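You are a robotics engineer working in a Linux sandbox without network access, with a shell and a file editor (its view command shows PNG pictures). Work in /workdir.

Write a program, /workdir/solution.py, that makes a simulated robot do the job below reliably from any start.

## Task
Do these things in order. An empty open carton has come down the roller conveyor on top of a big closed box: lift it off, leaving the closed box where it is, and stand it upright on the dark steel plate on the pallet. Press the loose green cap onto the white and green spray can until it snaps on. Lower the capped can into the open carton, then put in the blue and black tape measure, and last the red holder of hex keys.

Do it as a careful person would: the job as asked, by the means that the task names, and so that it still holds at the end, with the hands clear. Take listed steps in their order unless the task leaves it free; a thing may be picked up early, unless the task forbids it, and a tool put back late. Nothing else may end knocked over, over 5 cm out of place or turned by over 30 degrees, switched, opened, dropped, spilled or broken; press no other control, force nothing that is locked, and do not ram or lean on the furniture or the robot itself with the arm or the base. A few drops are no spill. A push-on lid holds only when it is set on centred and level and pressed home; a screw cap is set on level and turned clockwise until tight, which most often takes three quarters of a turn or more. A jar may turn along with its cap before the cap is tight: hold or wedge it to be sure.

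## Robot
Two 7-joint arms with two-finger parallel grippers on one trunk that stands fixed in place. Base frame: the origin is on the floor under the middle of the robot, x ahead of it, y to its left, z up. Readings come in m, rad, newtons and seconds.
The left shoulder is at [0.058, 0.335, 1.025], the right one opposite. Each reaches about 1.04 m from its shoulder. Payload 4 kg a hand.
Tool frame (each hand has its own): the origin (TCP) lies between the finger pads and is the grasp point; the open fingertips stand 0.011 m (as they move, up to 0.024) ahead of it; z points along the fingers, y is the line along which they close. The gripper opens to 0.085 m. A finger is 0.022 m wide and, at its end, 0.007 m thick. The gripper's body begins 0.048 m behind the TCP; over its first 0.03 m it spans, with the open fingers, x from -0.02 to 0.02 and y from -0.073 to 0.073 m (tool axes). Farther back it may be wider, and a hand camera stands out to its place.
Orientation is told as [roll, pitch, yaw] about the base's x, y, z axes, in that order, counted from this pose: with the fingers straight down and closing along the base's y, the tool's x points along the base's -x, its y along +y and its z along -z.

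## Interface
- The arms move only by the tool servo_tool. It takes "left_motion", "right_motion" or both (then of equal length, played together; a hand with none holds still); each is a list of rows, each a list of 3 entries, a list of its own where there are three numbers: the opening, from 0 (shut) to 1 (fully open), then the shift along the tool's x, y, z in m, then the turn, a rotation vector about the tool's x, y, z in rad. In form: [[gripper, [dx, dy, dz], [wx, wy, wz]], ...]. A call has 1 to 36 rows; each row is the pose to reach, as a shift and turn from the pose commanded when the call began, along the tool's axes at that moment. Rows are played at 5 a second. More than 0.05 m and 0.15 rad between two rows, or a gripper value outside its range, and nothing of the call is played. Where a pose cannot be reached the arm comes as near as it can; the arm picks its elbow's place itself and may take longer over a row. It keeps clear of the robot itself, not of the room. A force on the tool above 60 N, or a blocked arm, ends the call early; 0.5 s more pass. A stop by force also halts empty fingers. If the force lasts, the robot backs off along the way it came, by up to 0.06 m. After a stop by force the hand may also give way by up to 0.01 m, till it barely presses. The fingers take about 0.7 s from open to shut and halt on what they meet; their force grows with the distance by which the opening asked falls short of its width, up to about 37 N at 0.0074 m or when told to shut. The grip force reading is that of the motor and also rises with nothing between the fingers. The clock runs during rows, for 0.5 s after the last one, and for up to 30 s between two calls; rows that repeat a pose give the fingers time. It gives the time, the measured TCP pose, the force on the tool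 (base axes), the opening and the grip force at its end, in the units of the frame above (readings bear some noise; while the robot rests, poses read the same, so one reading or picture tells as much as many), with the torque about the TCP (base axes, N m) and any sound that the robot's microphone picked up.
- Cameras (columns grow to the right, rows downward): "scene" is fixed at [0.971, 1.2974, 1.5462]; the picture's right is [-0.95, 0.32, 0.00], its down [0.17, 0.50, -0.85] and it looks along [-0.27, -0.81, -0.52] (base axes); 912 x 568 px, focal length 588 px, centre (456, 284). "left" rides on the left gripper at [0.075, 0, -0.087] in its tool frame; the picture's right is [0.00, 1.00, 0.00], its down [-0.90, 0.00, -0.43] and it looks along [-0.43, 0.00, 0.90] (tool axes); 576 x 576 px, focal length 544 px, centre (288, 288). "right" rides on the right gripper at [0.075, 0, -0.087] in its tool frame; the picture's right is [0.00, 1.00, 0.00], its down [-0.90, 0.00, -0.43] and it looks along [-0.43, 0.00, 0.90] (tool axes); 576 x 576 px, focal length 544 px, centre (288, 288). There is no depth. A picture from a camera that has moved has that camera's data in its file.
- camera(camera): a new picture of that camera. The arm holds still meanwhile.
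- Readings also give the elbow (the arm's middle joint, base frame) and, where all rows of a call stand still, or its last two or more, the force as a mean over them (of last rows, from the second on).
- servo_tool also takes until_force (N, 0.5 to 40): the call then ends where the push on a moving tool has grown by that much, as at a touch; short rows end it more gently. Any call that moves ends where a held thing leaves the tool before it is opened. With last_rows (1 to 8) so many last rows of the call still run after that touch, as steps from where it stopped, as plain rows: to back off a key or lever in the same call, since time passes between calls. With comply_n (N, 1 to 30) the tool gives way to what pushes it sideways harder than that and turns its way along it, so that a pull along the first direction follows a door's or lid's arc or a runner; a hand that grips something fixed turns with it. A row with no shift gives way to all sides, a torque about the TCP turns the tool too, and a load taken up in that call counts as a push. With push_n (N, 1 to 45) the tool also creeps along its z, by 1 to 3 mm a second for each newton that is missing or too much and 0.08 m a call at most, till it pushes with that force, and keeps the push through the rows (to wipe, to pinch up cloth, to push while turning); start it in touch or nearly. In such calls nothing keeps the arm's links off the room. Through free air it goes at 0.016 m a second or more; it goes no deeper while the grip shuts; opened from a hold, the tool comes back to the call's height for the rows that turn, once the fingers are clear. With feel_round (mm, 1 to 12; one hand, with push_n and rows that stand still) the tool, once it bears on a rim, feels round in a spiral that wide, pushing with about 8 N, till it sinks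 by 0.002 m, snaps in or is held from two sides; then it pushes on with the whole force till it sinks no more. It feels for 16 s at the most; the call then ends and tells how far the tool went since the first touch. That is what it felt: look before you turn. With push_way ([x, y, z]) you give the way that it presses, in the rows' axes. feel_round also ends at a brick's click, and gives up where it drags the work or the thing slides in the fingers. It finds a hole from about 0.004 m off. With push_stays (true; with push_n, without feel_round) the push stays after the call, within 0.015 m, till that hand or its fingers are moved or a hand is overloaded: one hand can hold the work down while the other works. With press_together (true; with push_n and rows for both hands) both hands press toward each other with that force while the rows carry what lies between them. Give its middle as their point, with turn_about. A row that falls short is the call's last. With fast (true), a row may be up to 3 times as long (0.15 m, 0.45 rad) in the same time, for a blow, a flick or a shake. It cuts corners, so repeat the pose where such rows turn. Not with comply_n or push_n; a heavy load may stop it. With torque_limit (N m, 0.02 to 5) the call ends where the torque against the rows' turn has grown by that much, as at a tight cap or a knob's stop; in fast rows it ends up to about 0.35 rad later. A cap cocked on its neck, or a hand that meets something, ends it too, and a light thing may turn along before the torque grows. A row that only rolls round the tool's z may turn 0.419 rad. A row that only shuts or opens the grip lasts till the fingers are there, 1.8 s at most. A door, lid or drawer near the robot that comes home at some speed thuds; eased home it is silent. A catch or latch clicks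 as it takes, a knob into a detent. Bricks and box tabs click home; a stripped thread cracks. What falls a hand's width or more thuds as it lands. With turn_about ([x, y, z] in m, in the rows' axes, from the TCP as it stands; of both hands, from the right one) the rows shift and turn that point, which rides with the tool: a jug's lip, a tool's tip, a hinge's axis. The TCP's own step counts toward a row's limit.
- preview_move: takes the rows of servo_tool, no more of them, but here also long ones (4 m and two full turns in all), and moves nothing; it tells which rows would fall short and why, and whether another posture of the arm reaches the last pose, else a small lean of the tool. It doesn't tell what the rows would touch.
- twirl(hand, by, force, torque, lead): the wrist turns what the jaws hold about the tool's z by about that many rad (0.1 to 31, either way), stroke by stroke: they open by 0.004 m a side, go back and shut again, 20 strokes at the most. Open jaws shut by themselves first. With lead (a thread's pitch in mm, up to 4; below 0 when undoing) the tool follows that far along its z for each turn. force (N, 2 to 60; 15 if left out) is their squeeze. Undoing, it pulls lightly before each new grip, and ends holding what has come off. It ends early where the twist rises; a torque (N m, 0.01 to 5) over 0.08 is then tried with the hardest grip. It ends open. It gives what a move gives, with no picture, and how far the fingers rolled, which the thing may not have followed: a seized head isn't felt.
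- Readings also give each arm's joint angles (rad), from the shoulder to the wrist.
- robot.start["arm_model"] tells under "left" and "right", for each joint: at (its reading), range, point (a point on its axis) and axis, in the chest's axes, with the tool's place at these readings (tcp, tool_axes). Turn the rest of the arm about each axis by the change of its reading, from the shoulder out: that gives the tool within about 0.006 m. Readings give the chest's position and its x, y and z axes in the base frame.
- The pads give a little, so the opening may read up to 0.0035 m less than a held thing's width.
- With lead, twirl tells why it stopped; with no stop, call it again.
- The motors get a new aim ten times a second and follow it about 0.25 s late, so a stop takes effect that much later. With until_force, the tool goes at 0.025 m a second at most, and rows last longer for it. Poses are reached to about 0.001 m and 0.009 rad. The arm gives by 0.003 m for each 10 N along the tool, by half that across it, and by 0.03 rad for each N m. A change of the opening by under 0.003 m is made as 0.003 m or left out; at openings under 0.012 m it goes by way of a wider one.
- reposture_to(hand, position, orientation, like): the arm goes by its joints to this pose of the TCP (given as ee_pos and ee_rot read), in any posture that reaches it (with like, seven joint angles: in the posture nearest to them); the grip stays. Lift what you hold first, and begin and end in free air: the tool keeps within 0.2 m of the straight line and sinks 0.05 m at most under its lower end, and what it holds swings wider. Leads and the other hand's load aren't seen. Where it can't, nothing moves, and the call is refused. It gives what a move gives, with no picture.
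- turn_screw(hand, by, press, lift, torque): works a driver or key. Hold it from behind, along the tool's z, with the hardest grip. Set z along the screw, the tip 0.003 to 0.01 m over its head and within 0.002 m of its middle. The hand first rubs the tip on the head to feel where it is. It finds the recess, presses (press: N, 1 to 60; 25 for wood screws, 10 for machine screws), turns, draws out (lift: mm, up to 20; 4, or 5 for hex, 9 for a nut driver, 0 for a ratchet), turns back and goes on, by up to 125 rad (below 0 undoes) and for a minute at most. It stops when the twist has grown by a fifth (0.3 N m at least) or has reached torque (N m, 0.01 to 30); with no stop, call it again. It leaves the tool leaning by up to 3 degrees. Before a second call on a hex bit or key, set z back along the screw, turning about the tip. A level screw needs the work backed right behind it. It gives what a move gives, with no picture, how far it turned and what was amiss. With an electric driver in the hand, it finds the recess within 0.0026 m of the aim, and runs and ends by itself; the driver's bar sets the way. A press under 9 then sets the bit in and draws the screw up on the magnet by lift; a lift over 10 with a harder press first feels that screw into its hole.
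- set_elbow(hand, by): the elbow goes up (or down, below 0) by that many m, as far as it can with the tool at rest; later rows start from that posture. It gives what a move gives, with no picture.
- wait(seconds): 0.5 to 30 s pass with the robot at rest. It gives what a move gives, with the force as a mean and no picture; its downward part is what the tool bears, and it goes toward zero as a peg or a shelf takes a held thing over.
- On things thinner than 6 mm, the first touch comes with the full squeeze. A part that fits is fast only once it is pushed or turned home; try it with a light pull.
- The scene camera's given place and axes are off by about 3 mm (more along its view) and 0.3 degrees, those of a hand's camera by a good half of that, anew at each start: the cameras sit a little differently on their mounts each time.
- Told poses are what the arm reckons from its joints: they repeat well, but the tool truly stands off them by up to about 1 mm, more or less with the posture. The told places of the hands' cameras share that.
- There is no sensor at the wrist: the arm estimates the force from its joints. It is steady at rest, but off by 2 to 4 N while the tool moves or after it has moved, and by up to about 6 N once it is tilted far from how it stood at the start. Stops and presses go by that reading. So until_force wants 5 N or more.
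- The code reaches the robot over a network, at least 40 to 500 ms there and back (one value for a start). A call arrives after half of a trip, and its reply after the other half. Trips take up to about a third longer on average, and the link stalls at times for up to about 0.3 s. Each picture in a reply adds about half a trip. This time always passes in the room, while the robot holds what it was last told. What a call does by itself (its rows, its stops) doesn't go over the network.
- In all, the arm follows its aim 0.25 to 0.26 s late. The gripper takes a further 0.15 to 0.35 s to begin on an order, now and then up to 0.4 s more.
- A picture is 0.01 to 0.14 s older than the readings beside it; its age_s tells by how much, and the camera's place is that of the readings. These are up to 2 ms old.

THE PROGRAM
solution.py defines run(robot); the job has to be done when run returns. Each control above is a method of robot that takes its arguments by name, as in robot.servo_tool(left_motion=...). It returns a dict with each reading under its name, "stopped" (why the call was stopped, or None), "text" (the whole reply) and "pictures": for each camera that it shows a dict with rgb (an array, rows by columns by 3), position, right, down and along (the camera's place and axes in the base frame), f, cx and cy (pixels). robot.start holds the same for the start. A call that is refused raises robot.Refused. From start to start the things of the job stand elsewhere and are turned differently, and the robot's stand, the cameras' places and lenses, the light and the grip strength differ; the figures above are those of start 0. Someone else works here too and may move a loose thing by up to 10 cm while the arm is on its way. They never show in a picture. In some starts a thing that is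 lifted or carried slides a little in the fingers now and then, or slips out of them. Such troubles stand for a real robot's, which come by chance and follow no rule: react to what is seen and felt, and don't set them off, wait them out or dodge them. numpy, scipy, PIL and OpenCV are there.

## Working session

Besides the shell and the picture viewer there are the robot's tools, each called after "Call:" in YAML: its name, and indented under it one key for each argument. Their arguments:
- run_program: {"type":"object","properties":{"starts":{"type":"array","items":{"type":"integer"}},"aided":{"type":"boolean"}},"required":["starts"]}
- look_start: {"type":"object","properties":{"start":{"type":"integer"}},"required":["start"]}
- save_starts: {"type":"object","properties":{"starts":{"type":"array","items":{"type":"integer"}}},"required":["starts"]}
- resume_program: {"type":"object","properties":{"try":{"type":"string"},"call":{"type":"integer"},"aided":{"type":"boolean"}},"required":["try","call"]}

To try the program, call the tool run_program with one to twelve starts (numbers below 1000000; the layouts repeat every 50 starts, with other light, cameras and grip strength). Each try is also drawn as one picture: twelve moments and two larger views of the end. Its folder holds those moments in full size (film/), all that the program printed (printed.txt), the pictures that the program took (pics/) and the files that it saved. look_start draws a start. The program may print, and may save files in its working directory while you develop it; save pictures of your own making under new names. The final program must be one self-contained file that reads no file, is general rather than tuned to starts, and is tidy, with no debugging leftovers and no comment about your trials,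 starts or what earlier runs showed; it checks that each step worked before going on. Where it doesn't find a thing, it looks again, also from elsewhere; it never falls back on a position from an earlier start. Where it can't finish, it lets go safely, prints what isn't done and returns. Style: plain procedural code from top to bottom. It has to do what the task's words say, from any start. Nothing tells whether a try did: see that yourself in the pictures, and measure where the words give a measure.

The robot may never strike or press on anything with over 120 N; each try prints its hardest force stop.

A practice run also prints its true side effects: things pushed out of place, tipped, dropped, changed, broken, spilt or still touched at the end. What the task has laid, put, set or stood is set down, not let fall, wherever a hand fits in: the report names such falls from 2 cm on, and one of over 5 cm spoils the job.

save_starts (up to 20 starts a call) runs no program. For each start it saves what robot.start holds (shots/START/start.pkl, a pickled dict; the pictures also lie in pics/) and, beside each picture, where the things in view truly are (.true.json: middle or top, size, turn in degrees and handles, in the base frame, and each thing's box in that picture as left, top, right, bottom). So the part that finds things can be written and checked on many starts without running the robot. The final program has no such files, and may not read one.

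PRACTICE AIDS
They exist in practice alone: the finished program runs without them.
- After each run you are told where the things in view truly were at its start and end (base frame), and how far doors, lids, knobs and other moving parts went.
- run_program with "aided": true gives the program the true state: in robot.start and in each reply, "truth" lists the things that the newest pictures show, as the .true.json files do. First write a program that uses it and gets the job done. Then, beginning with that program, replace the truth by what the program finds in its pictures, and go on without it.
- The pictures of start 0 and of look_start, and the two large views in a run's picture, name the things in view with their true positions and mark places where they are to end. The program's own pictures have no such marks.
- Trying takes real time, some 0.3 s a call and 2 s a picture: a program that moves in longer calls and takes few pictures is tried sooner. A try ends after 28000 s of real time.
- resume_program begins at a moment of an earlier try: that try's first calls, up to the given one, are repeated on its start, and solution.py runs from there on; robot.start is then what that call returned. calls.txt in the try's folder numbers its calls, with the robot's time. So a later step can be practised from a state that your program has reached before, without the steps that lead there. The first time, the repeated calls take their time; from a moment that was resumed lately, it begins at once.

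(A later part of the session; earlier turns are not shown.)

```bash
cd /workdir && ./build.sh && wc -l solution.py src/*.py && cat build.sh
```

```text
1382 solution.py
  1382 solution.py
   275 src/a_base.py
   234 src/b_see.py
   244 src/c_plan.py
   580 src/d_job.py
    49 src/z_dev.py
  2764 total
#!/bin/sh
cd /workdir
if [ "$1" = final ]; then cat src/a_base.py src/b_see.py src/c_plan.py src/d_job.py > solution.py
else cat src/a_base.py src/b_see.py src/c_plan.py src/d_job.py src/z_dev.py $1 > solution.py; fi
python3 -c "import ast;ast.parse(open('solution.py').read())" && wc -l solution.py
```

```bash
cd /workdir && cat src/a_base.py
```

```text
"""Moves an open carton from the conveyor to the steel plate, caps the spray can and packs the carton.

Things are found by fitting their outlines to the hand cameras' pictures. A thing's pose is (x, y, z of its foot, yaw);
a tool pose is (point, axes). The left hand lifts the carton and hands it to the right hand, which does the rest.
"""
import cv2
import numpy as np
from scipy.spatial.transform import Rotation

UP = np.array([0.0, 0.0, 1.0])
LEVEL = np.array([1.0, 1.0, 0.0])
FINGERS_DOWN = np.diag([1.0, -1.0, -1.0])
SHOULDER = {"left": np.array([0.058, 0.335, 1.025]), "right": np.array([0.058, -0.335, 1.025])}
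UPPER_ARM, FOREARM, WRIST_TO_TCP = 0.421, 0.314, 0.309
REACH = 0.724
CAMERA_AT = np.array([0.075, 0.0, -0.087])
CAMERA_PITCH = 0.444
FULL_OPENING = 0.085

CARTON = (0.304, 0.228, 0.18)
CAP_SEAT = 0.13
SIZES = {"carton": CARTON, "key holder": (0.105, 0.036, 0.028),
         "cap": (0.065, 0.065, 0.046), "upturned cap": (0.065, 0.065, 0.046), "lying cap": (0.046, 0.065, 0.065),
         "can": (0.066, 0.066, 0.162), "capped can": (0.066, 0.066, 0.176), "lying can": (0.176, 0.066, 0.066),
         "fallen can": (0.162, 0.066, 0.066), "righted can": (0.066, 0.066, 0.162),
         "tape": (0.072, 0.032, 0.067), "lying tape": (0.072, 0.067, 0.032)}
GOOD_FIT = {"carton": 0.31, "key holder": 0.3, "cap": 0.35, "upturned cap": 0.35, "lying cap": 0.35,
            "can": 0.28, "capped can": 0.35, "lying can": 0.3, "fallen can": 0.33, "tape": 0.32, "lying tape": 0.34}
CAP_STATES = ("cap", "upturned cap", "lying cap")
CAN_STATES = ("can", "fallen can")
MAP_CELL, MAP_HALF = 0.005, 220

# Foot heights to be searched, and where to look, as (degrees, distance) from the shoulder.
PLATE_HEIGHTS = np.arange(0.62, 0.87, 0.04)
CARTON_HEIGHTS = np.arange(0.7, 1.0, 0.03)
SURVEY_LOOKS = [(25, 0.65), (-5, 0.65), (-35, 0.6), (-65, 0.55)]
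NEAR_LOOKS = [(-40, 0.35), (0, 0.4), (-80, 0.4)]
FAR_LOOKS = [(20, 0.9), (-5, 0.9), (-30, 0.9)]
CARTON_LOOKS = [(15, 0.82), (62, 0.58), (40, 0.7), (75, 0.45), (75, 0.75), (0, 0.65)]

HANDOVER = np.array([0.576, 0.0, 0.0])
CARRY_HEIGHT = 0.21
LEFT_WALL_TILTS, RIGHT_WALL_TILT = np.radians([30, 34, 38, 42]), np.radians(20)
TILTS, FAR_TILTS, SKEWS = (0, 8, 15, 22, 30, 38, 45), (15, 30, 38, 45, 52, 60, 68), (0, 20, 32, 44)
SQUEEZES, FIRM_SQUEEZE, RAKE_OPENING = {"cap": 0.006, "can": 0.007}, 0.013, 0.03
SQUEEZED_CAP_SHIFT = 0.0013  # The squeezed cap is narrower, so it looks this much farther from the camera than it is.
ATTEMPTS = 10

# A quarter turn in the hand: what the thing becomes, and the tool's tilt as it takes it and as it sets it down.
TUMBLES = {"upturned cap": ("lying cap", 65, -25), "lying cap": ("cap", 65, -25), "fallen can": ("righted can", -10, 80)}

state = {}
things = {}
held = {}


class Mishap(Exception):
    """A step went wrong and may be tried again."""


class NoRoom(Mishap):
    """There was no roomy way for the hand, or no clear view; the next try may pass closer to other things."""


# ---------------------------------------------------------------- geometry

def wrap(angle):
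    return (angle + np.pi) % (2 * np.pi) - np.pi


def flat(angle):
    """Level unit vector that points along the angle."""
    return np.stack([np.cos(angle), np.sin(angle), np.zeros_like(angle)], -1)


def yawed(angle):
    return Rotation.from_rotvec(np.multiply.outer(angle, UP)).as_matrix()


def apart(first, second):
    """Level distance between points or poses."""
    return np.linalg.norm(first[..., :2] - second[..., :2], axis=-1)


def tool_axes(heading, tilt, cant=0.0):
    """Tool axes with the camera's side toward heading and the fingers tilted that way from straight down."""
    angles = np.stack(np.broadcast_arrays(heading, -np.asarray(tilt), cant), -1)
    return Rotation.from_euler("ZYX", angles).as_matrix() @ FINGERS_DOWN


def tool_angles(axes):
    heading, pitch, cant = Rotation.from_matrix(axes @ FINGERS_DOWN).as_euler("ZYX").T
    return heading, -pitch, cant


def bearing(hand, point):
    offset = point - SHOULDER[hand]
    return np.arctan2(offset[..., 1], offset[..., 0])


def around(hand, degrees, radius, height):
    """The point at that bearing and distance from the shoulder."""
    return SHOULDER[hand] * LEVEL + np.asarray(radius)[..., None] * flat(np.radians(degrees)) + height * UP


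def within_reach(hand, point, axes):
    """The point, drawn level toward the shoulder as far as the arm's length asks."""
    wrist = point - WRIST_TO_TCP * axes[..., 2] - SHOULDER[hand]
    radius = np.hypot(wrist[..., 0], wrist[..., 1])
    allowed = np.sqrt(np.maximum(REACH ** 2 - wrist[..., 2] ** 2, 0.01))
    return point - wrist * LEVEL * np.maximum(1 - allowed / radius, 0)[..., None]


def arm_shape(hand, point, axes):
    """Azimuth, shoulder lean, elbow bend, wrist bend and wrist roll with the elbow up, and the shoulder-to-wrist span."""
    wrist = point - WRIST_TO_TCP * axes[..., 2]
    offset = wrist - SHOULDER[hand]
    full_span = np.linalg.norm(offset, axis=-1)
    span = np.clip(full_span, 0.15, UPPER_ARM + FOREARM - 1e-4)
    azimuth = bearing(hand, wrist)
    lean = np.arccos(offset[..., 2] / full_span) - np.arccos((UPPER_ARM ** 2 + span ** 2 - FOREARM ** 2) / (2 * UPPER_ARM * span))
    elbow_bend = np.arccos((span ** 2 - UPPER_ARM ** 2 - FOREARM ** 2) / (2 * UPPER_ARM * FOREARM))
    forearm = np.sin(lean + elbow_bend)[..., None] * flat(azimuth) + np.cos(lean + elbow_bend)[..., None] * UP
    wrist_bend = np.arccos(np.clip(np.sum(forearm * axes[..., 2], -1), -1, 1))
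    return azimuth, lean, elbow_bend, wrist_bend, wrap(tool_angles(axes)[0] - azimuth), full_span


def ease(hand, point, axes):
    """How comfortably the arm holds a tool pose: 1 at best, below 0 if it cannot."""
    _, lean, elbow_bend, wrist_bend, roll, span = arm_shape(hand, point, axes)
    margins = [(REACH - span) / 0.04, (2.45 - elbow_bend) / 0.2, (2.0 - wrist_bend) / 0.12, (2.3 - abs(roll)) / 0.7,
               0.3 + 2.5 * np.maximum(lean, 0)]
    return np.minimum(np.min(margins, 0), 1)


def overlook(hand, target, distance):
    """An easy tool pose whose camera looks down at the target from that distance."""
    dip, swing = np.radians(np.mgrid[50:116:3, -45:46:15]).reshape(2, -1)
    heading = bearing(hand, target) + swing
    axes = tool_axes(heading, np.pi / 2 - dip + CAMERA_PITCH)
    points = target - distance * (np.cos(dip)[:, None] * flat(heading) - np.sin(dip)[:, None] * UP) - axes @ CAMERA_AT
    best = np.argmax(ease(hand, points, axes) - 0.5 * abs(dip - 1.5) - 0.5 * abs(swing))
    return within_reach(hand, points[best], axes[best]), axes[best]


# ---------------------------------------------------------------- moving

def tool_pose(hand):
    reading = state["reading"]
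    turn = Rotation.from_euler("xyz", reading[hand + "_ee_rot"]).as_matrix()
    return np.array(reading[hand + "_ee_pos"]), turn @ np.diag([-1.0, 1.0, -1.0])


def is_empty(hand):
    return state["reading"][hand + "_grip_width"] < 0.004 or state["reading"][hand + "_finger_force"] < 3


def command(control, **arguments):
    """Calls a control of the robot, heeds the cap's sounds and a slip, and tells why the call stopped, if it did."""
    reading = state["reading"] = getattr(state["robot"], control)(**arguments)
    sound = str(reading.get("heard"))
    state["cap on"] = ("snap" in sound or state["cap on"]) and "pop" not in sound
    for side, name in held.items():
        if name and is_empty(side) and control != "wait":
            command("wait", seconds=1.0)
        elif name and is_empty(side):
            held[side], state["fell"] = None, True
            things[name][:2] = tool_pose(side)[0][:2]
            raise Mishap(f"The {name} slipped out of the {side} hand.")
        elif name in ("capped can", "lying can") and "pop" in sound:
            held[side] = "cap" if name == "capped can" else "fallen can"
            things[held[side]] = things.pop(name)
            raise Mishap("The cap came off the can.")
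    return reading["stopped"]


def send(hand, steps, **options):
    """Plays (shift, turn) steps at the hand's present opening."""
    rows = [[state["opening"][hand] / FULL_OPENING, list(map(float, shift)), list(map(float, turn))] for shift, turn in steps]
    return command("servo_tool", **{hand + "_motion": rows}, **options)


def grip(hand, opening):
    """Drives the fingers toward the opening and gives the width that they reach."""
    held[hand] = None
    if state["opening"][hand] != min(opening, FULL_OPENING):
        state["opening"][hand] = min(opening, FULL_OPENING)
        send(hand, [(np.zeros(3), np.zeros(3))])
    return state["reading"][hand + "_grip_width"]


def leg(hand, start, end, speed):
    """Poses from start to end, one a row; long ways swing round the shoulder, and a load rises slowly at arm's length."""
    ends = []
    for point, axes in (start, end):
        heading, tilt, cant = tool_angles(axes)
        azimuth = bearing(hand, point)
        ends.append(np.array([azimuth, apart(point, SHOULDER[hand]), point[2], wrap(heading - azimuth), tilt, cant]))
    if abs(ends[0][3]) > 2.6:
        last_joint = state["reading"][hand + "_joint angles"][6] * (1 if hand == "right" else -1)
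        ends[0][3] = last_joint + wrap(ends[0][3] - last_joint)
    share = np.linspace(0, 1, 200)[:, None]
    azimuth, radius, height, roll, tilt, cant = (ends[0] * (1 - share) + ends[1] * share).T
    points = SHOULDER[hand] * LEVEL + radius[:, None] * flat(azimuth) + height[:, None] * UP
    if abs(ends[1][0] - ends[0][0]) < 0.6:
        points = start[0] * (1 - share) + end[0] * share
    axes = tool_axes(azimuth + roll, tilt, cant)
    points = within_reach(hand, points, axes)
    turns = Rotation.from_matrix(axes[:-1].transpose(0, 2, 1) @ axes[1:]).magnitude()
    effort = np.maximum(np.linalg.norm(np.diff(points, axis=0), axis=1) / 0.044, turns / 0.132) / speed
    if held[hand]:
        climb = np.interp(apart(points[1:], SHOULDER[hand]), [0.7, 0.85], [0.044, 0.007])
        effort = np.maximum(effort, np.diff(points[:, 2]) / climb)
    effort = np.concatenate([[0], np.cumsum(effort)])
    count = max(1, int(np.ceil(effort[-1])))
    picks = np.searchsorted(effort, effort[-1] * np.arange(1, count) / count)
    return [(points[i], axes[i]) for i in [*picks, -1]]


def is_at(hand, pose):
    point, axes = tool_pose(hand)
    return np.linalg.norm(point - pose[0]) < 0.006 and Rotation.from_matrix(pose[1].T @ axes).magnitude() < 0.06


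def play(hand, poses):
    """Plays poses from where the tool is; tells whether it got to the last one."""
    origin, frame = tool_pose(hand)
    stopped = send(hand, [((point - origin) @ frame, Rotation.from_matrix(frame.T @ axes).as_rotvec()) for point, axes in poses])
    if stopped and (held[hand] or "left the tool" not in stopped):
        raise Mishap(f"The {hand} arm {stopped}.")
    if not is_at(hand, poses[-1]):
        command("wait", seconds=1.5)
    return is_at(hand, poses[-1])


def move(hand, *waypoints, speed=1.0):
    """Takes the tool through the waypoints, all in free air."""
    poses = [tool_pose(hand)]
    for waypoint in waypoints:
        poses += leg(hand, poses[-1], waypoint, speed)
    for first in range(1, len(poses), 35):
        part = poses[first:first + 35]
        lead_in = leg(hand, tool_pose(hand), part[0], 1.1)[:-1]
        if not play(hand, lead_in + part) and not play(hand, leg(hand, tool_pose(hand), part[-1], 0.3)[:36]):
            raise Mishap(f"The {hand} arm fell short.")


def swing(hand, pose):
    """Goes to a pose high in free air and takes up the elbow-up posture there."""
    azimuth, lean, elbow_bend, wrist_bend, roll, _ = map(float, arm_shape(hand, *pose))
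    side = 1 if hand == "right" else -1
    turn = Rotation.from_matrix(pose[1] @ np.diag([-1.0, 1.0, -1.0])).as_euler("xyz")
    try:
        command("reposture_to", hand=hand, position=pose[0].tolist(), orientation=turn.tolist(),
                like=[side * azimuth, lean, 0, elbow_bend, 0, wrist_bend, side * roll])
    except state["robot"].Refused:
        move(hand, pose)


def slide(hand, shift, step=0.005, **options):
    """Shifts the tool straight, by that step a row, and tells why it stopped early, if it did."""
    count = max(1, int(np.ceil(np.linalg.norm(shift) / step)))
    stride = shift @ tool_pose(hand)[1] / count
    for first in range(0, count, 36):
        stopped = send(hand, [(stride * row, np.zeros(3)) for row in range(1, min(36, count - first) + 1)], **options)
        if stopped:
            return stopped
    return None


def lower(hand, height, slack=0.052):
    """Lowers a load until it rests; tells whether the tool is then at that height, or higher by what it may have slid."""
    slide(hand, min(height + 0.012 - tool_pose(hand)[0][2], 0) * UP, until_force=7)
    rests = slide(hand, -0.066 * UP, step=0.002, until_force=5) if tool_pose(hand)[0][2] < height + slack else None
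    return rests is not None
```

```bash
cd /workdir && cat src/b_see.py
```

```text
# ---------------------------------------------------------------- seeing

def ring(radius, height):
    return radius * flat(np.linspace(0, 2 * np.pi, 24, endpoint=False)) + height * UP


def rectangle(length, width, height):
    return np.array([[length, width, 0], [-length, width, 0], [-length, -width, 0], [length, -width, 0]]) / 2 + height * UP


def tape_flank(offset):
    """One side of the tape measure: a flat foot under a round back."""
    arch = [[0.0355 * np.cos(angle), offset, 0.035 + 0.036 * np.sin(angle)] for angle in np.linspace(0, np.pi, 9)]
    return np.array(arch + [[-0.033, offset, 0.0], [0.033, offset, 0.0]])


def tape_face(height):
    """The flat side of the lying tape measure."""
    arch = [[0.0335 * np.cos(angle), 0.002 + 0.0315 * np.sin(angle), height] for angle in np.linspace(0, np.pi, 9)]
    return np.array(arch + [[-0.036, -0.0335, height], [0.036, -0.0335, height]])


# Each look has outlines (points whose silhouette should lie on edges) and the colour shares inside the first one.
CAP_BODY = np.vstack([ring(0.0325, 0.0), ring(0.0325, 0.043), ring(0.029, 0.046)])
CAN_BODY = np.vstack([ring(0.033, 0.0), ring(0.033, 0.124), ring(0.0085, 0.161)])
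HOLDER_SIDE = np.vstack([rectangle(0.104, 0.005, 0.006), rectangle(0.104, 0.005, 0.027)])
LOOKS = {
    "carton": ([rectangle(0.305, 0.228, 0.182), rectangle(0.317, 0.239, 0.182)], {"brown": 0.95}),
    "cap": ([CAP_BODY], {"green": 0.8}),
    "upturned cap": ([CAP_BODY], {"green": 0.8}),
    "lying cap": ([np.vstack([ring(0.0325, -0.022), ring(0.0325, 0.022)])[:, ::-1] + 0.0325 * UP], {"green": 0.8}),
    "can": ([CAN_BODY, ring(0.0325, 0.126), ring(0.013, 0.15)], {"pale": 0.45}),
    "capped can": ([CAP_BODY + CAP_SEAT * UP], {"green": 0.8}),
    "lying can": ([np.vstack([ring(0.033, -0.088), ring(0.033, 0.087)])[:, ::-1] + 0.033 * UP], {"green": 0.15, "pale": 0.2}),
    "fallen can": ([CAN_BODY[:, ::-1] + [-0.081, 0, 0.033]], {"pale": 0.45, "green": 0.035}),
    "tape": ([np.vstack([tape_flank(-0.015), tape_flank(0.015)])], {"blue": 0.04, "drab": 0.4}),
    "lying tape": ([np.vstack([tape_face(0.002), tape_face(0.03)]), ring(0.027, 0.033) + [0, 0.0025, 0]], {"blue": 0.15}),
    "key holder": ([np.vstack([rectangle(0.1, 0.038, 0.0), rectangle(0.105, 0.035, 0.026)]),
                    HOLDER_SIDE + [0, 0.0155, 0], HOLDER_SIDE - [0, 0.0155, 0]], {"red": 0.25}),
}
FINGER_TINT = np.array([-0.06, 0.0, 0.06])
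SAMPLES = 64
SUPPORT = np.exp(2j * np.pi * (np.arange(24) + 0.37) / 24)


def colour_cast(picture):
    """A hand camera's tint, in logs of red, green and blue, read off the faces of the open fingers."""
    rows, columns = (np.indices(picture["rgb"].shape[:2]) - np.array([picture["cy"], picture["cx"]])[:, None, None]) / picture["f"]
    faces = picture["rgb"][(abs(rows - 0.35) < 0.07) & (abs(abs(columns) - 0.435) < 0.015)]
    tint = np.median(np.log(faces + 6.0), 0)
    return (tint - tint.mean() - FINGER_TINT).astype(np.float32)


def study(picture, cast=0.0, fingers_from=None):
    """Adds the colour maps and the part not hidden by the fingers to a picture."""
    rgb = cv2.GaussianBlur(picture["rgb"].astype(np.float32), (0, 0), 0.8) + 6
    red, green, blue = (np.log(rgb) - cast).transpose(2, 0, 1)
    light, warmth = (red + green + blue) / 3, red - blue
    vividness = np.maximum(np.maximum(red, green), blue) - np.minimum(np.minimum(red, green), blue)
    rows, columns = np.indices(light.shape)
    clear = (rows > 3) & (columns > 3) & (rows < rows.max() - 3) & (columns < columns.max() - 3)
    if fingers_from is not None:
        clear &= (rows - picture["cy"] < 0.08 * picture["f"]) | (abs(columns - picture["cx"]) < fingers_from * picture["f"])
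    colours = {"green": (green - red > 0.15) & (green - blue > 0.08),
               "red": (red - green > 0.3) & (abs(green - blue) < 0.3),
               "blue": (warmth < -0.45) & (blue - green > 0.22),
               "brown": (warmth > 0.22) & (green - blue > 0.08) & (abs(red - green - 0.15) < 0.2),
               "drab": (abs(warmth - 0.05) < 0.1) & (light < np.log(150)),
               "pale": (vividness < 0.25) & (light > np.log(105))}
    tones = np.dstack([light, 2 * warmth, 2 * (green - light)])
    return dict(picture, clear=clear.astype(np.float32), colours=colours, tones=tones, layers={})


def beyond_load(view):
    """The view without the part that a thing between the fingers hides."""
    clear = view["clear"].copy()
    clear[int(view["cy"] - 0.11 * view["f"]):, int(view["cx"] - 0.33 * view["f"]):int(view["cx"] + 0.33 * view["f"])] = 0
    return dict(view, clear=clear, layers={})


def slopes(tones, blur):
    """Steps in the tones as complex numbers, without the broad shading that glare makes."""
    smooth = cv2.GaussianBlur(tones, (0, 0), blur) - cv2.GaussianBlur(tones, (0, 0), 4 * blur)
    return (cv2.Sobel(smooth, -1, 1, 0) + 1j * cv2.Sobel(smooth, -1, 0, 1)) * blur / 3


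def layers(view, colours, blur):
    """Stack of the clear part, the edges (as doubled angles, weighted by how they stand out) and the named colours."""
    key = (blur, *colours)
    if key not in view["layers"]:
        slope = slopes(view["tones"], blur)
        energy = (abs(slope) ** 2).sum(-1)
        edges = (slope ** 2).sum(-1) / (energy + cv2.GaussianBlur(energy, (0, 0), 3 * blur) + 0.06 ** 2)
        shares = [cv2.GaussianBlur(view["colours"][colour].astype(np.float32), (0, 0), blur) for colour in colours]
        stack = np.dstack([np.ones_like(energy), edges.real, edges.imag] + shares) * view["clear"][..., None]
        view["layers"] = {key: stack.astype(np.float32)}
    return view["layers"][key]


def project(view, points):
    """Pixels as complex numbers: column + i row."""
    offset = points - view["position"]
    depth = np.maximum(offset @ view["along"], 0.02)
    return view["cx"] + 1j * view["cy"] + view["f"] * (offset @ view["right"] + 1j * (offset @ view["down"])) / depth


def lookup(stack, pixels):
    columns, rows = (np.clip(part - 0.5, -2, 2000).astype(np.float32) for part in (pixels.real, pixels.imag))
    return cv2.remap(stack, columns, rows, cv2.INTER_LINEAR)


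def silhouette(view, points, poses):
    """Evenly spread pixels round the outline of the points at each pose (x, y, z, yaw), and its directions there."""
    pixels = project(view, points @ yawed(poses[:, 3]).transpose(0, 2, 1) + poses[:, None, :3])
    corners = np.take_along_axis(pixels, (pixels[..., None] * SUPPORT.conj()).real.argmax(1), 1)
    sides = np.roll(corners, -1, 1) - corners + 1e-6
    shares = (abs(sides) / abs(sides).sum(1, keepdims=True)).ravel()
    ends, marks = np.cumsum(shares), (np.arange(len(poses) * SAMPLES) + 0.5) / SAMPLES
    index = np.searchsorted(ends, marks)
    side = sides.ravel()[index]
    samples = corners.ravel()[index] + side * (1 - (ends[index] - marks) / shares[index])
    return samples.reshape(-1, SAMPLES), (side / abs(side)).reshape(-1, SAMPLES)


def agreement(views, name, poses, blur, least):
    """How well the look fits the views at each pose, from 0 to about 0.7.

    blur is the tolerance in metres; the fit counts for less where under the least share of the outline is in sight.
    """
    outlines, colours = LOOKS[name]
    inward = np.sqrt((np.arange(SAMPLES) * 0.618) % 1) * 0.95
    fit = seen = inside = 0
    for view in views:
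        distance = np.linalg.norm(poses[:, :3].mean(0) + outlines[0].mean(0) - view["position"])
        stack = layers(view, colours, float(np.clip(np.round(blur * view["f"] / distance), 1, 8)))
        for outline in outlines:
            samples, direction = silhouette(view, outline, poses)
            values = lookup(stack, samples)
            fit = fit - ((values[..., 1] + 1j * values[..., 2]) * direction.conj() ** 2).real.mean(1) / len(outlines)
            seen = seen + values[..., 0].mean(1) / len(outlines)
            if outline is outlines[0]:
                middle = samples.mean(1, keepdims=True)
                inside = inside + lookup(stack, middle + inward * (samples - middle)).mean(1)
    shares = inside[:, 3:] / (inside[:, :1] + 1e-6) / list(colours.values())
    return fit / np.maximum(seen, least) * np.minimum(shares, 1).min(1) ** 2


def polish(views, name, poses, spread, blur, least=0.8, rounds=12):
    """Climbs from each pose to the best fit near it; spread is the first step for x, y, z and yaw."""
    dice = np.random.default_rng(0)
    for step in range(rounds):
        shifts = dice.normal(size=(len(poses), 40, 4)) * np.array(spread) * 0.78 ** step
        shifts[:, 0] = 0
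        sight = poses[:, :3] + LOOKS[name][0][0].mean(0) - views[0]["position"]
        shifts[..., :2] += shifts[..., 2:3] * (sight[:, :2] / sight[:, 2:])[:, None]
        trials = poses[:, None] + shifts
        scores = agreement(views, name, trials.reshape(-1, 4), blur, least).reshape(len(poses), -1)
        poses = trials[np.arange(len(poses)), scores.argmax(1)]
    return poses, scores.max(1)


def candidates(view, name, heights, allowed):
    """Poses at which the view shows the look's colours."""
    outlines, colours = LOOKS[name]
    length, width, _ = SIZES[name]
    middle = outlines[0].mean(0)
    rows, columns = np.mgrid[2:view["clear"].shape[0]:5, 2:view["clear"].shape[1]:5].reshape(2, -1)
    rays = view["along"] + (np.outer(columns - view["cx"], view["right"]) + np.outer(rows - view["cy"], view["down"])) / view["f"]
    points = []
    for height in heights:
        depth = (height + middle[2] - view["position"][2]) / np.minimum(rays[:, 2], -0.1)
        feet = view["position"] + depth[:, None] * rays - middle
        usable = (depth > 0.05) & (view["clear"][rows, columns] > 0) & allowed(feet)
        if usable.any():
            window = int(0.7 * np.sqrt(length * width) * view["f"] / np.median(depth[usable])) + 1
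            shares = [cv2.blur(view["colours"][colour].astype(np.float32), (window, window))[rows, columns] / share
                      for colour, share in colours.items()]
            points.append(feet[usable & (np.min(shares, 0) > 0.7)])
    points = np.vstack(points + [np.zeros((0, 3))])
    points = points[np.unique(np.round(points / max(0.005, length / 16)), axis=0, return_index=True)[1]]
    lopsided = abs(middle[:2]).max() > 0.001
    yaws = np.arange(0, np.pi * (1 + lopsided), np.pi / 14) if length != width else [0.0]
    return np.array([[*point, yaw] for point in points for yaw in yaws]).reshape(-1, 4)


def detect(view, name, heights, allowed):
    """The best pose of a thing whose foot is at one of the heights and at an allowed point, and its fit."""
    poses = candidates(view, name, heights, allowed)
    if len(poses) == 0:
        return None, 0.0
    length, width, _ = SIZES[name]
    coarse = max(0.0035, length / 25)
    scores = np.concatenate([agreement([view], name, part, coarse, 0.8) for part in np.array_split(poses, len(poses) // 2000 + 1)])
    spread = np.array([coarse, coarse, np.ptp(heights) / len(heights) / 2, 0.1 * (length != width)])
    poses = poses[np.argsort(-scores)]
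    distinct = np.unique(np.round(poses / [3 * coarse, 3 * coarse, 0.03, 0.4]), axis=0, return_index=True)[1]
    poses, scores = polish([view], name, poses[np.sort(distinct)[:20]], spread, coarse / 2, rounds=6)
    poses, scores = polish([view], name, poses[np.argsort(-scores)[:8]], spread / 3, 0.001)
    scores *= abs(poses[:, 2] - np.mean(heights)) <= np.ptp(heights) / 2 + 0.015
    return poses[scores.argmax()], scores.max()


def is_hollow(view, pose):
    """Whether a standing cap shows its dark inside within a bright rim, and not its top."""
    rings = np.array([ring(radius, SIZES["cap"][2]) for radius in np.arange(0.008, 0.0345, 0.001)]) + pose[:3]
    green = lookup(view["rgb"].astype(np.float32), project(view, rings)) @ [-0.5, 1, -0.5]
    return np.median(green[-6:].max(0)) > 1.35 * np.median(green[:-8])


def has_green_foot(view, pose):
    """Whether a fallen can shows its green band at the end that the pose takes for its foot."""
    ridge = pose[:3] + np.outer(np.arange(-0.085, -0.06, 0.002), flat(pose[3])) + 0.06 * UP
    return lookup(view["colours"]["green"].astype(np.float32), project(view, ridge[None])).max() > 0.5


def bare_steel(views, spot):
    """Map round a spot on the plate: how far each cell lies inside the smooth surface that reaches to that spot."""
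    rows, columns = np.mgrid[-MAP_HALF:MAP_HALF, -MAP_HALF:MAP_HALF] * MAP_CELL
    seen = rough = False
    for view in views:
        unscratched = study({"rgb": cv2.medianBlur(view["rgb"], 9)})["tones"]
        steps = cv2.dilate(np.linalg.norm(slopes(unscratched, 1.5), axis=-1).astype(np.float32), np.ones((5, 5)))
        values = lookup(np.dstack([view["clear"], steps]), project(view, spot + np.dstack([columns, rows, 0 * rows])))
        clear = cv2.erode(values[..., 0], np.ones((5, 5))) > 0.99
        seen, rough = seen | clear, rough | (clear & (values[..., 1] > 0.07))
    _, specks, facts, _ = cv2.connectedComponentsWithStats(rough.astype(np.uint8))
    rough &= facts[specks, cv2.CC_STAT_AREA] * MAP_CELL ** 2 > 0.035 ** 2
    room = cv2.distanceTransform((seen & ~rough).astype(np.uint8), cv2.DIST_L2, 5) * MAP_CELL
    _, regions = cv2.connectedComponents((room > 0.025).astype(np.uint8))
    sizes = np.bincount(regions.ravel())
    nearby = np.unique(regions[(np.hypot(rows, columns) < 0.3) & (regions > 0)])
    return room * (regions == nearby[sizes[nearby].argmax()])
```

```bash
cd /workdir && cat src/c_plan.py
```

```text
# ---------------------------------------------------------------- planning

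def hand_balls(opening):
    """Balls (x, y, z, radius) in the tool frame that cover the fingers, the gripper, its camera and the wrist."""
    half = opening / 2
    fingers = [[x, side * y, z, radius] for side in (1, -1) for x, y, z, radius in (
        (0.005, half + 0.004, 0.012, 0.007), (-0.005, half + 0.004, 0.012, 0.007), (0, half + 0.006, -0.008, 0.012),
        (0, half + 0.014, -0.032, 0.016), (0, 0.04 + 0.3 * half, -0.067, 0.021))]
    body = [[0, 0, -0.07, 0.028], [0.078, 0, -0.098, 0.033]] + [[0, 0, z, 0.048] for z in (-0.12, -0.17, -0.22, -0.28)]
    return np.array(fingers + body)


def clearance(centres, radii, ignore):
    """Least gap between each set of balls and the known things, other than those to be ignored."""
    least = np.full(len(centres), 0.2)
    for name, pose in things.items():
        if name not in ignore:
            length, width, height = SIZES[name]
            corner = width / 2 if length == width else 0.0
            local = (centres - pose[:3]) @ yawed(pose[3])
            beyond = abs(local[..., :2]) - [length / 2 - corner, width / 2 - corner]
            gap = np.linalg.norm(np.maximum(beyond, 0), axis=-1) + np.minimum(beyond.max(-1), 0) - corner
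            if name == "carton":
                gap = np.maximum(-gap - 0.006, gap - 0.032)
            least = np.minimum(least, (np.hypot(np.maximum(gap, 0), np.maximum(local[..., 2] - height, 0)) - radii).min(1))
    return least


def hold_height(name, tilt):
    """Height of the grasp point over the thing's foot."""
    length, width, height = SIZES[name]
    if name.startswith(("lying", "upturned", "fallen", "righted")):
        return max(height / 2, 0.024)
    return max(height - 0.02 + (0.016 * tilt if length == width else 0), 0.029)


def approach_opening(name):
    return min(SIZES[name][1] + 0.034, FULL_OPENING)


def hang(name):
    """How far under the TCP a thing's foot is once the thing has slid down to the fingertips."""
    return SIZES[name][2] + 0.02


def free_height(name):
    """Tool height at which the hand, with that thing in it or with none, passes over everything on the plate."""
    return state["plate"] + CARTON[2] + 0.018 + (hang(name) if name else 0.052)


def way_in(name, poses, tilt, loaded):
    """The tool's axes and its points at a thing's poses, just before them and up in free air."""
    axes = tool_axes(poses[..., 3], tilt)
    goal = poses[..., :3] + hold_height(name, tilt) * UP
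    top = free_height(name if loaded else None)
    if loaded:
        ready = goal + np.where(in_carton(poses), top - goal[..., 2], 0.045)[..., None] * UP
    else:
        ready = goal - 0.075 * axes[..., 2]
    above = within_reach("right", ready + np.maximum(top - ready[..., 2:], 0) * UP, axes)
    return axes, goal, ready, above


def bulk(name, axes, loaded, overhang=0.0):
    """Offsets from the TCP and radii of balls that cover the hand at each of the axes, and the foot of its load."""
    length, width, _ = SIZES[name]
    balls = hand_balls(width + 0.014 if loaded else approach_opening(name))
    offsets, radii = balls[:, :3] @ axes.transpose(0, 2, 1), balls[:, 3]
    if not loaded:
        return offsets, radii
    along = np.linspace(-1, 1, 5)[:, None] * max(length / 2 - 0.3 * width, 0) * (length != width) + overhang
    load = along * np.cross(UP, axes[:, :, 1])[:, None] + (width / 2 - hang(name)) * UP
    return np.concatenate([offsets, load], 1), np.append(radii, [width / 2] * 5)


def merit(name, poses, tilt, loaded, ignore=(), overhang=0.0):
    """How safely the right hand gets to a thing at each pose, with or without that thing: 1 at best, below 0 not at all."""
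    axes, goal, ready, above = way_in(name, poses, tilt, loaded)
    offsets, radii = bulk(name, axes, loaded, overhang)
    path = [start + share * (end - start) for start, end in ((goal, ready), (ready, above)) for share in (0, 0.33, 0.67)]
    gap = np.min([clearance(point[:, None] + offsets, radii, (name, *ignore)) for point in path], 0)
    comfort = np.min([ease("right", goal, axes), ease("right", ready, axes) + 0.2, ease("right", above, axes) + 0.6], 0)
    return np.minimum(comfort, (gap - state["least gap"]) / 0.013) - 0.03 * abs(wrap(poses[:, 3] - bearing("right", goal)))


def ways_to_hold(name, skew=0.0):
    """Offsets from a thing's pose to where the jaws may take it: square to its sides, or skewed and toward its near end."""
    length, width, _ = SIZES[name]
    if abs(length - width) < 0.01:
        return np.outer(np.arange(0, 2 * np.pi, np.pi / 12 if length == width else np.pi / 2), [0, 0, 0, 1])
    turn = skew if width < FULL_OPENING / 2 else skew / 6
    shift = np.sin(skew) * max(length - width, 0) / 2 * flat(things[name][3])
    return np.array([[*-shift, turn], [*-shift, -turn], [*shift, np.pi + turn], [*shift, np.pi - turn]])


def in_carton(poses):
    if "carton" not in things:
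        return np.zeros(poses.shape[:-1], bool)
    local = (poses[..., :3] - things["carton"][:3]) @ yawed(things["carton"][3])
    return (abs(local[..., :2]) < np.array(CARTON[:2]) / 2).all(-1)


def contents():
    return [name for name, pose in things.items() if name not in ("carton", held["right"]) and in_carton(pose)]


def carton_places(name):
    """Poses on the carton's floor, and a liking for those that leave the most room for what is still to come."""
    carton = things["carton"]
    along, across, turn = np.mgrid[-0.105:0.106:0.0075, -0.0675:0.068:0.0075, 0:2 * np.pi:np.pi / 4].reshape(3, -1)
    points = carton[:3] + np.stack([along, across, 0 * along + 0.006], -1) @ yawed(carton[3]).T
    poses = np.column_stack([points, carton[3] + turn])
    packed = [other for other in contents() if other != name]
    if len(packed) == 0:
        return poses, 30 * (abs(along) + abs(across) - (SIZES[name][0] - SIZES[name][1]) * abs(np.cos(turn)))
    if len(packed) == 1:
        merits = merit("key holder", poses, 0.0, True, [name])
        offsets = poses[merits > merits.max() - 0.5, :3] - points[:, None]
        lengthwise = np.clip(np.sum(offsets * flat(poses[:, 3:]), -1, keepdims=True), -0.02, 0.02)
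        return poses, 70 * np.minimum(np.linalg.norm(offsets - lengthwise * flat(poses[:, 3:]), axis=-1).max(1), 0.09)
    return poses, 0 * along


def best_place(name, places, tilt, ignore=()):
    """The best of the places for a thing held at that tilt, and its merit."""
    poses, liking = places
    merits = merit(name, poses, tilt, True, ignore)
    for blocked in state["blocked"]:
        merits *= np.clip(apart(poses, blocked) / 0.08, 0.1, 1)
    best = np.argmax(np.where(merits >= merits.max() - 0.45 * abs(merits.max()), merits + liking, -np.inf))
    return poses[best], merits[best]


def best_hold(name, places, tilts, skews=(0,), ignore=()):
    """The hold and tool tilt that suit both the thing and a place for it, and the lesser of the two merits."""
    options = [(-1, None, 0, -1)]
    for tilt in np.radians(tilts):
        for skew in np.radians(skews):
            holds = ways_to_hold(name, skew)
            lifting = merit(name, things[name] + holds, tilt, True, overhang=np.linalg.norm(holds[0, :3]))
            merits = np.minimum(merit(name, things[name] + holds, tilt, False), lifting + 0.3)
            if merits.max() > 0:
                worth = min(merits.max(), best_place(name, places, tilt, ignore)[1])
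                options.append((worth * (1 - 0.7 * tilt) * (1 - skew), holds[merits.argmax()], tilt, worth))
    return max(options, key=lambda option: option[0])[1:]


def cap_seats():
    return things["can"] + [0, 0, CAP_SEAT, 0] + ways_to_hold("can"), 0.0


def near_places(name, widest_turn=0.6):
    """Poses on bare steel within easy reach, and a liking for those close to where the thing is and far from others."""
    degrees, radius, turn = np.mgrid[-80:45:3.0, 0.5:0.71:0.025, -widest_turn:widest_turn + 0.01:0.3].reshape(3, -1)
    poses = np.column_stack([around("right", degrees, radius, state["plate"]), np.radians(degrees) + turn])
    gap = clearance(poses[:, None, :3], 0.0, [name])
    usable = (steel_margin(poses[:, :3]) > 0.05) & ~in_carton(poses) & (gap > 0.07)
    liking = 5 * np.minimum(gap, 0.17) - 2 * apart(poses, things[name]) - 4 * abs(radius - 0.6) - 0.3 * abs(turn)
    return poses[usable], liking[usable]


def rake_way(name):
    """Tool axes and points that take the fingertips over a far thing, down behind it and back with it; None if there are none."""
    pose, height = things[name], SIZES[name][2]
    tilt, turn, beyond, lift = np.mgrid[0.35:1.11:0.15, -0.6:0.61:0.2, 0.03:0.13:0.005, 0.02:0.07:0.005].reshape(4, -1)
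    heading = bearing("right", pose[:3]) + turn
    axes, pull = tool_axes(heading, tilt), -0.12 * flat(heading)
    behind = pose[:3] + beyond[:, None] * flat(heading) + lift[:, None] * UP
    over, end = behind + height * UP, behind + pull
    balls = hand_balls(RAKE_OPENING)
    offsets = balls[:, :3] @ axes.transpose(0, 2, 1)
    gaps = [clearance(behind[:, None] + offsets, balls[:, 3], []), clearance(end[:, None] + offsets, balls[:, 3], [name]),
            clearance((pose[:3] + pull)[:, None], SIZES[name][0] / 2, [name])]
    hook = height - 0.008 - (lift + 0.019 * axes[:, 2, 2])
    margins = np.min([ease("right", behind, axes) / 20, ease("right", over, axes) / 20, hook, np.min(gaps, 0) - 0.004], 0)
    best = np.argmax(np.where(margins > 0, np.minimum(margins, 0.006) - 0.005 * tilt - 0.005 * abs(turn), -np.inf))
    return (axes[best], over[best], behind[best], end[best]) if margins[best] > 0 else None


def steel_margin(points):
    """How far each point lies inside the bare part of the plate."""
    centre, margins = state["steel"]
    cells = np.clip(np.round((points - centre)[..., :2] / MAP_CELL).astype(int) + MAP_HALF, 0, 2 * MAP_HALF - 1)
    return margins[cells[..., 1], cells[..., 0]]


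def wall_hold(hand, carton, tilt):
    """Tool pose astride the middle of a wall: the short one behind the carton's yaw, or the long one to its right."""
    heading, reach_in = (carton[..., 3] - np.pi / 2, CARTON[0] / 2) if hand == "left" else (carton[..., 3], CARTON[1] / 2)
    depth = min(0.024, 0.048 * np.cos(tilt) - 0.02 * np.sin(tilt) - 0.01)
    return carton[..., :3] + (reach_in + 0.004) * flat(heading - np.pi / 2) + (CARTON[2] - depth) * UP, tool_axes(heading, tilt)


def stand_margins(poses, ignore):
    """At each pose of the carton: the ease of holding it, how far it is inside the bare steel and how far from other things."""
    grid = np.array([[x, y, 0] for x in np.linspace(-1, 1, 7) for y in np.linspace(-1, 1, 5)])
    foot, flaps = (poses[:, None, :3] + grid * (np.array(CARTON) / 2 + flare) @ yawed(poses[:, 3]).transpose(0, 2, 1)
                   for flare in (0.0, 0.022))
    point, axes = wall_hold("right", poses, RIGHT_WALL_TILT)
    comfort = np.minimum(ease("right", point, axes), ease("right", point + 0.2 * UP, axes) + 0.3)
    return comfort, steel_margin(foot).min(1), clearance(flaps, 0.0, ignore)


def carton_stand():
    """A pose for the carton on bare steel, clear of the other things and within easy reach."""
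    degrees, radius, heading = np.mgrid[-85:40:2.0, 0.44:0.8:0.02, -np.pi:np.pi:np.pi / 18].reshape(3, -1)
    poses = np.column_stack([around("right", degrees, radius, state["plate"]), heading])
    poses = poses[steel_margin(poses[:, :3]) > CARTON[1] / 2 + 0.02]
    if len(poses) > 0:
        comfort, inside, gap = stand_margins(poses, ["carton"])
        worth = np.min([comfort, (inside - 0.048) / 0.03, (gap - 0.035) / 0.055], 0)
        liking = np.minimum(inside, 0.11) - 4 * abs(apart(poses, SHOULDER["right"]) - 0.54)
        best = np.argmax(np.where(worth > 0, worth + liking, -np.inf))
        if worth[best] > 0:
            return poses[best]
    raise Mishap("There is no free place for the carton on the plate.")


def nearest_wall(spot):
    """How far a spot lies outside the carton's nearest wall, and that wall's outward direction."""
    frame = yawed(things["carton"][3])
    local = (spot[:3] - things["carton"][:3]) @ frame
    beyond = abs(local[:2]) - np.array(CARTON[:2]) / 2
    return beyond.max(), np.sign(local[beyond.argmax()]) * frame[:, beyond.argmax()]


def carton_retreat(outward, ignore):
    """The carton's pose, turned to the long wall to be held, and a shift that draws it back from the outward direction."""
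    back, aside, turn = np.mgrid[0.03:0.091:0.01, -0.15:0.151:0.03, 0:np.pi:2j].reshape(3, -1)
    shifts = np.outer(aside, np.cross(UP, outward)) - np.outer(back, outward)
    starts = things["carton"] + np.outer(turn, [0, 0, 0, 1])
    ends = starts + np.column_stack([shifts, 0 * turn])
    point, axes = wall_hold("right", starts, RIGHT_WALL_TILT)
    balls = hand_balls(0.06)
    hand_gap = clearance(point[:, None] + balls[:, :3] @ axes.transpose(0, 2, 1), balls[:, 3], ["carton"])
    comfort, inside, gap = stand_margins(ends, ignore)
    worth = np.min([comfort, ease("right", point, axes), hand_gap / 0.01, (inside - 0.008) / 0.02, (gap - 0.01) / 0.055], 0)
    liking = 50 * back - 3 * abs(aside) - 4 * abs(apart(ends, SHOULDER["right"]) - 0.54)
    best = np.argmax(np.where(worth > 0, worth + liking, -np.inf))
    if worth[best] <= 0:
        raise NoRoom("The carton has nowhere to give way to.")
    return starts[best], shifts[best]
```

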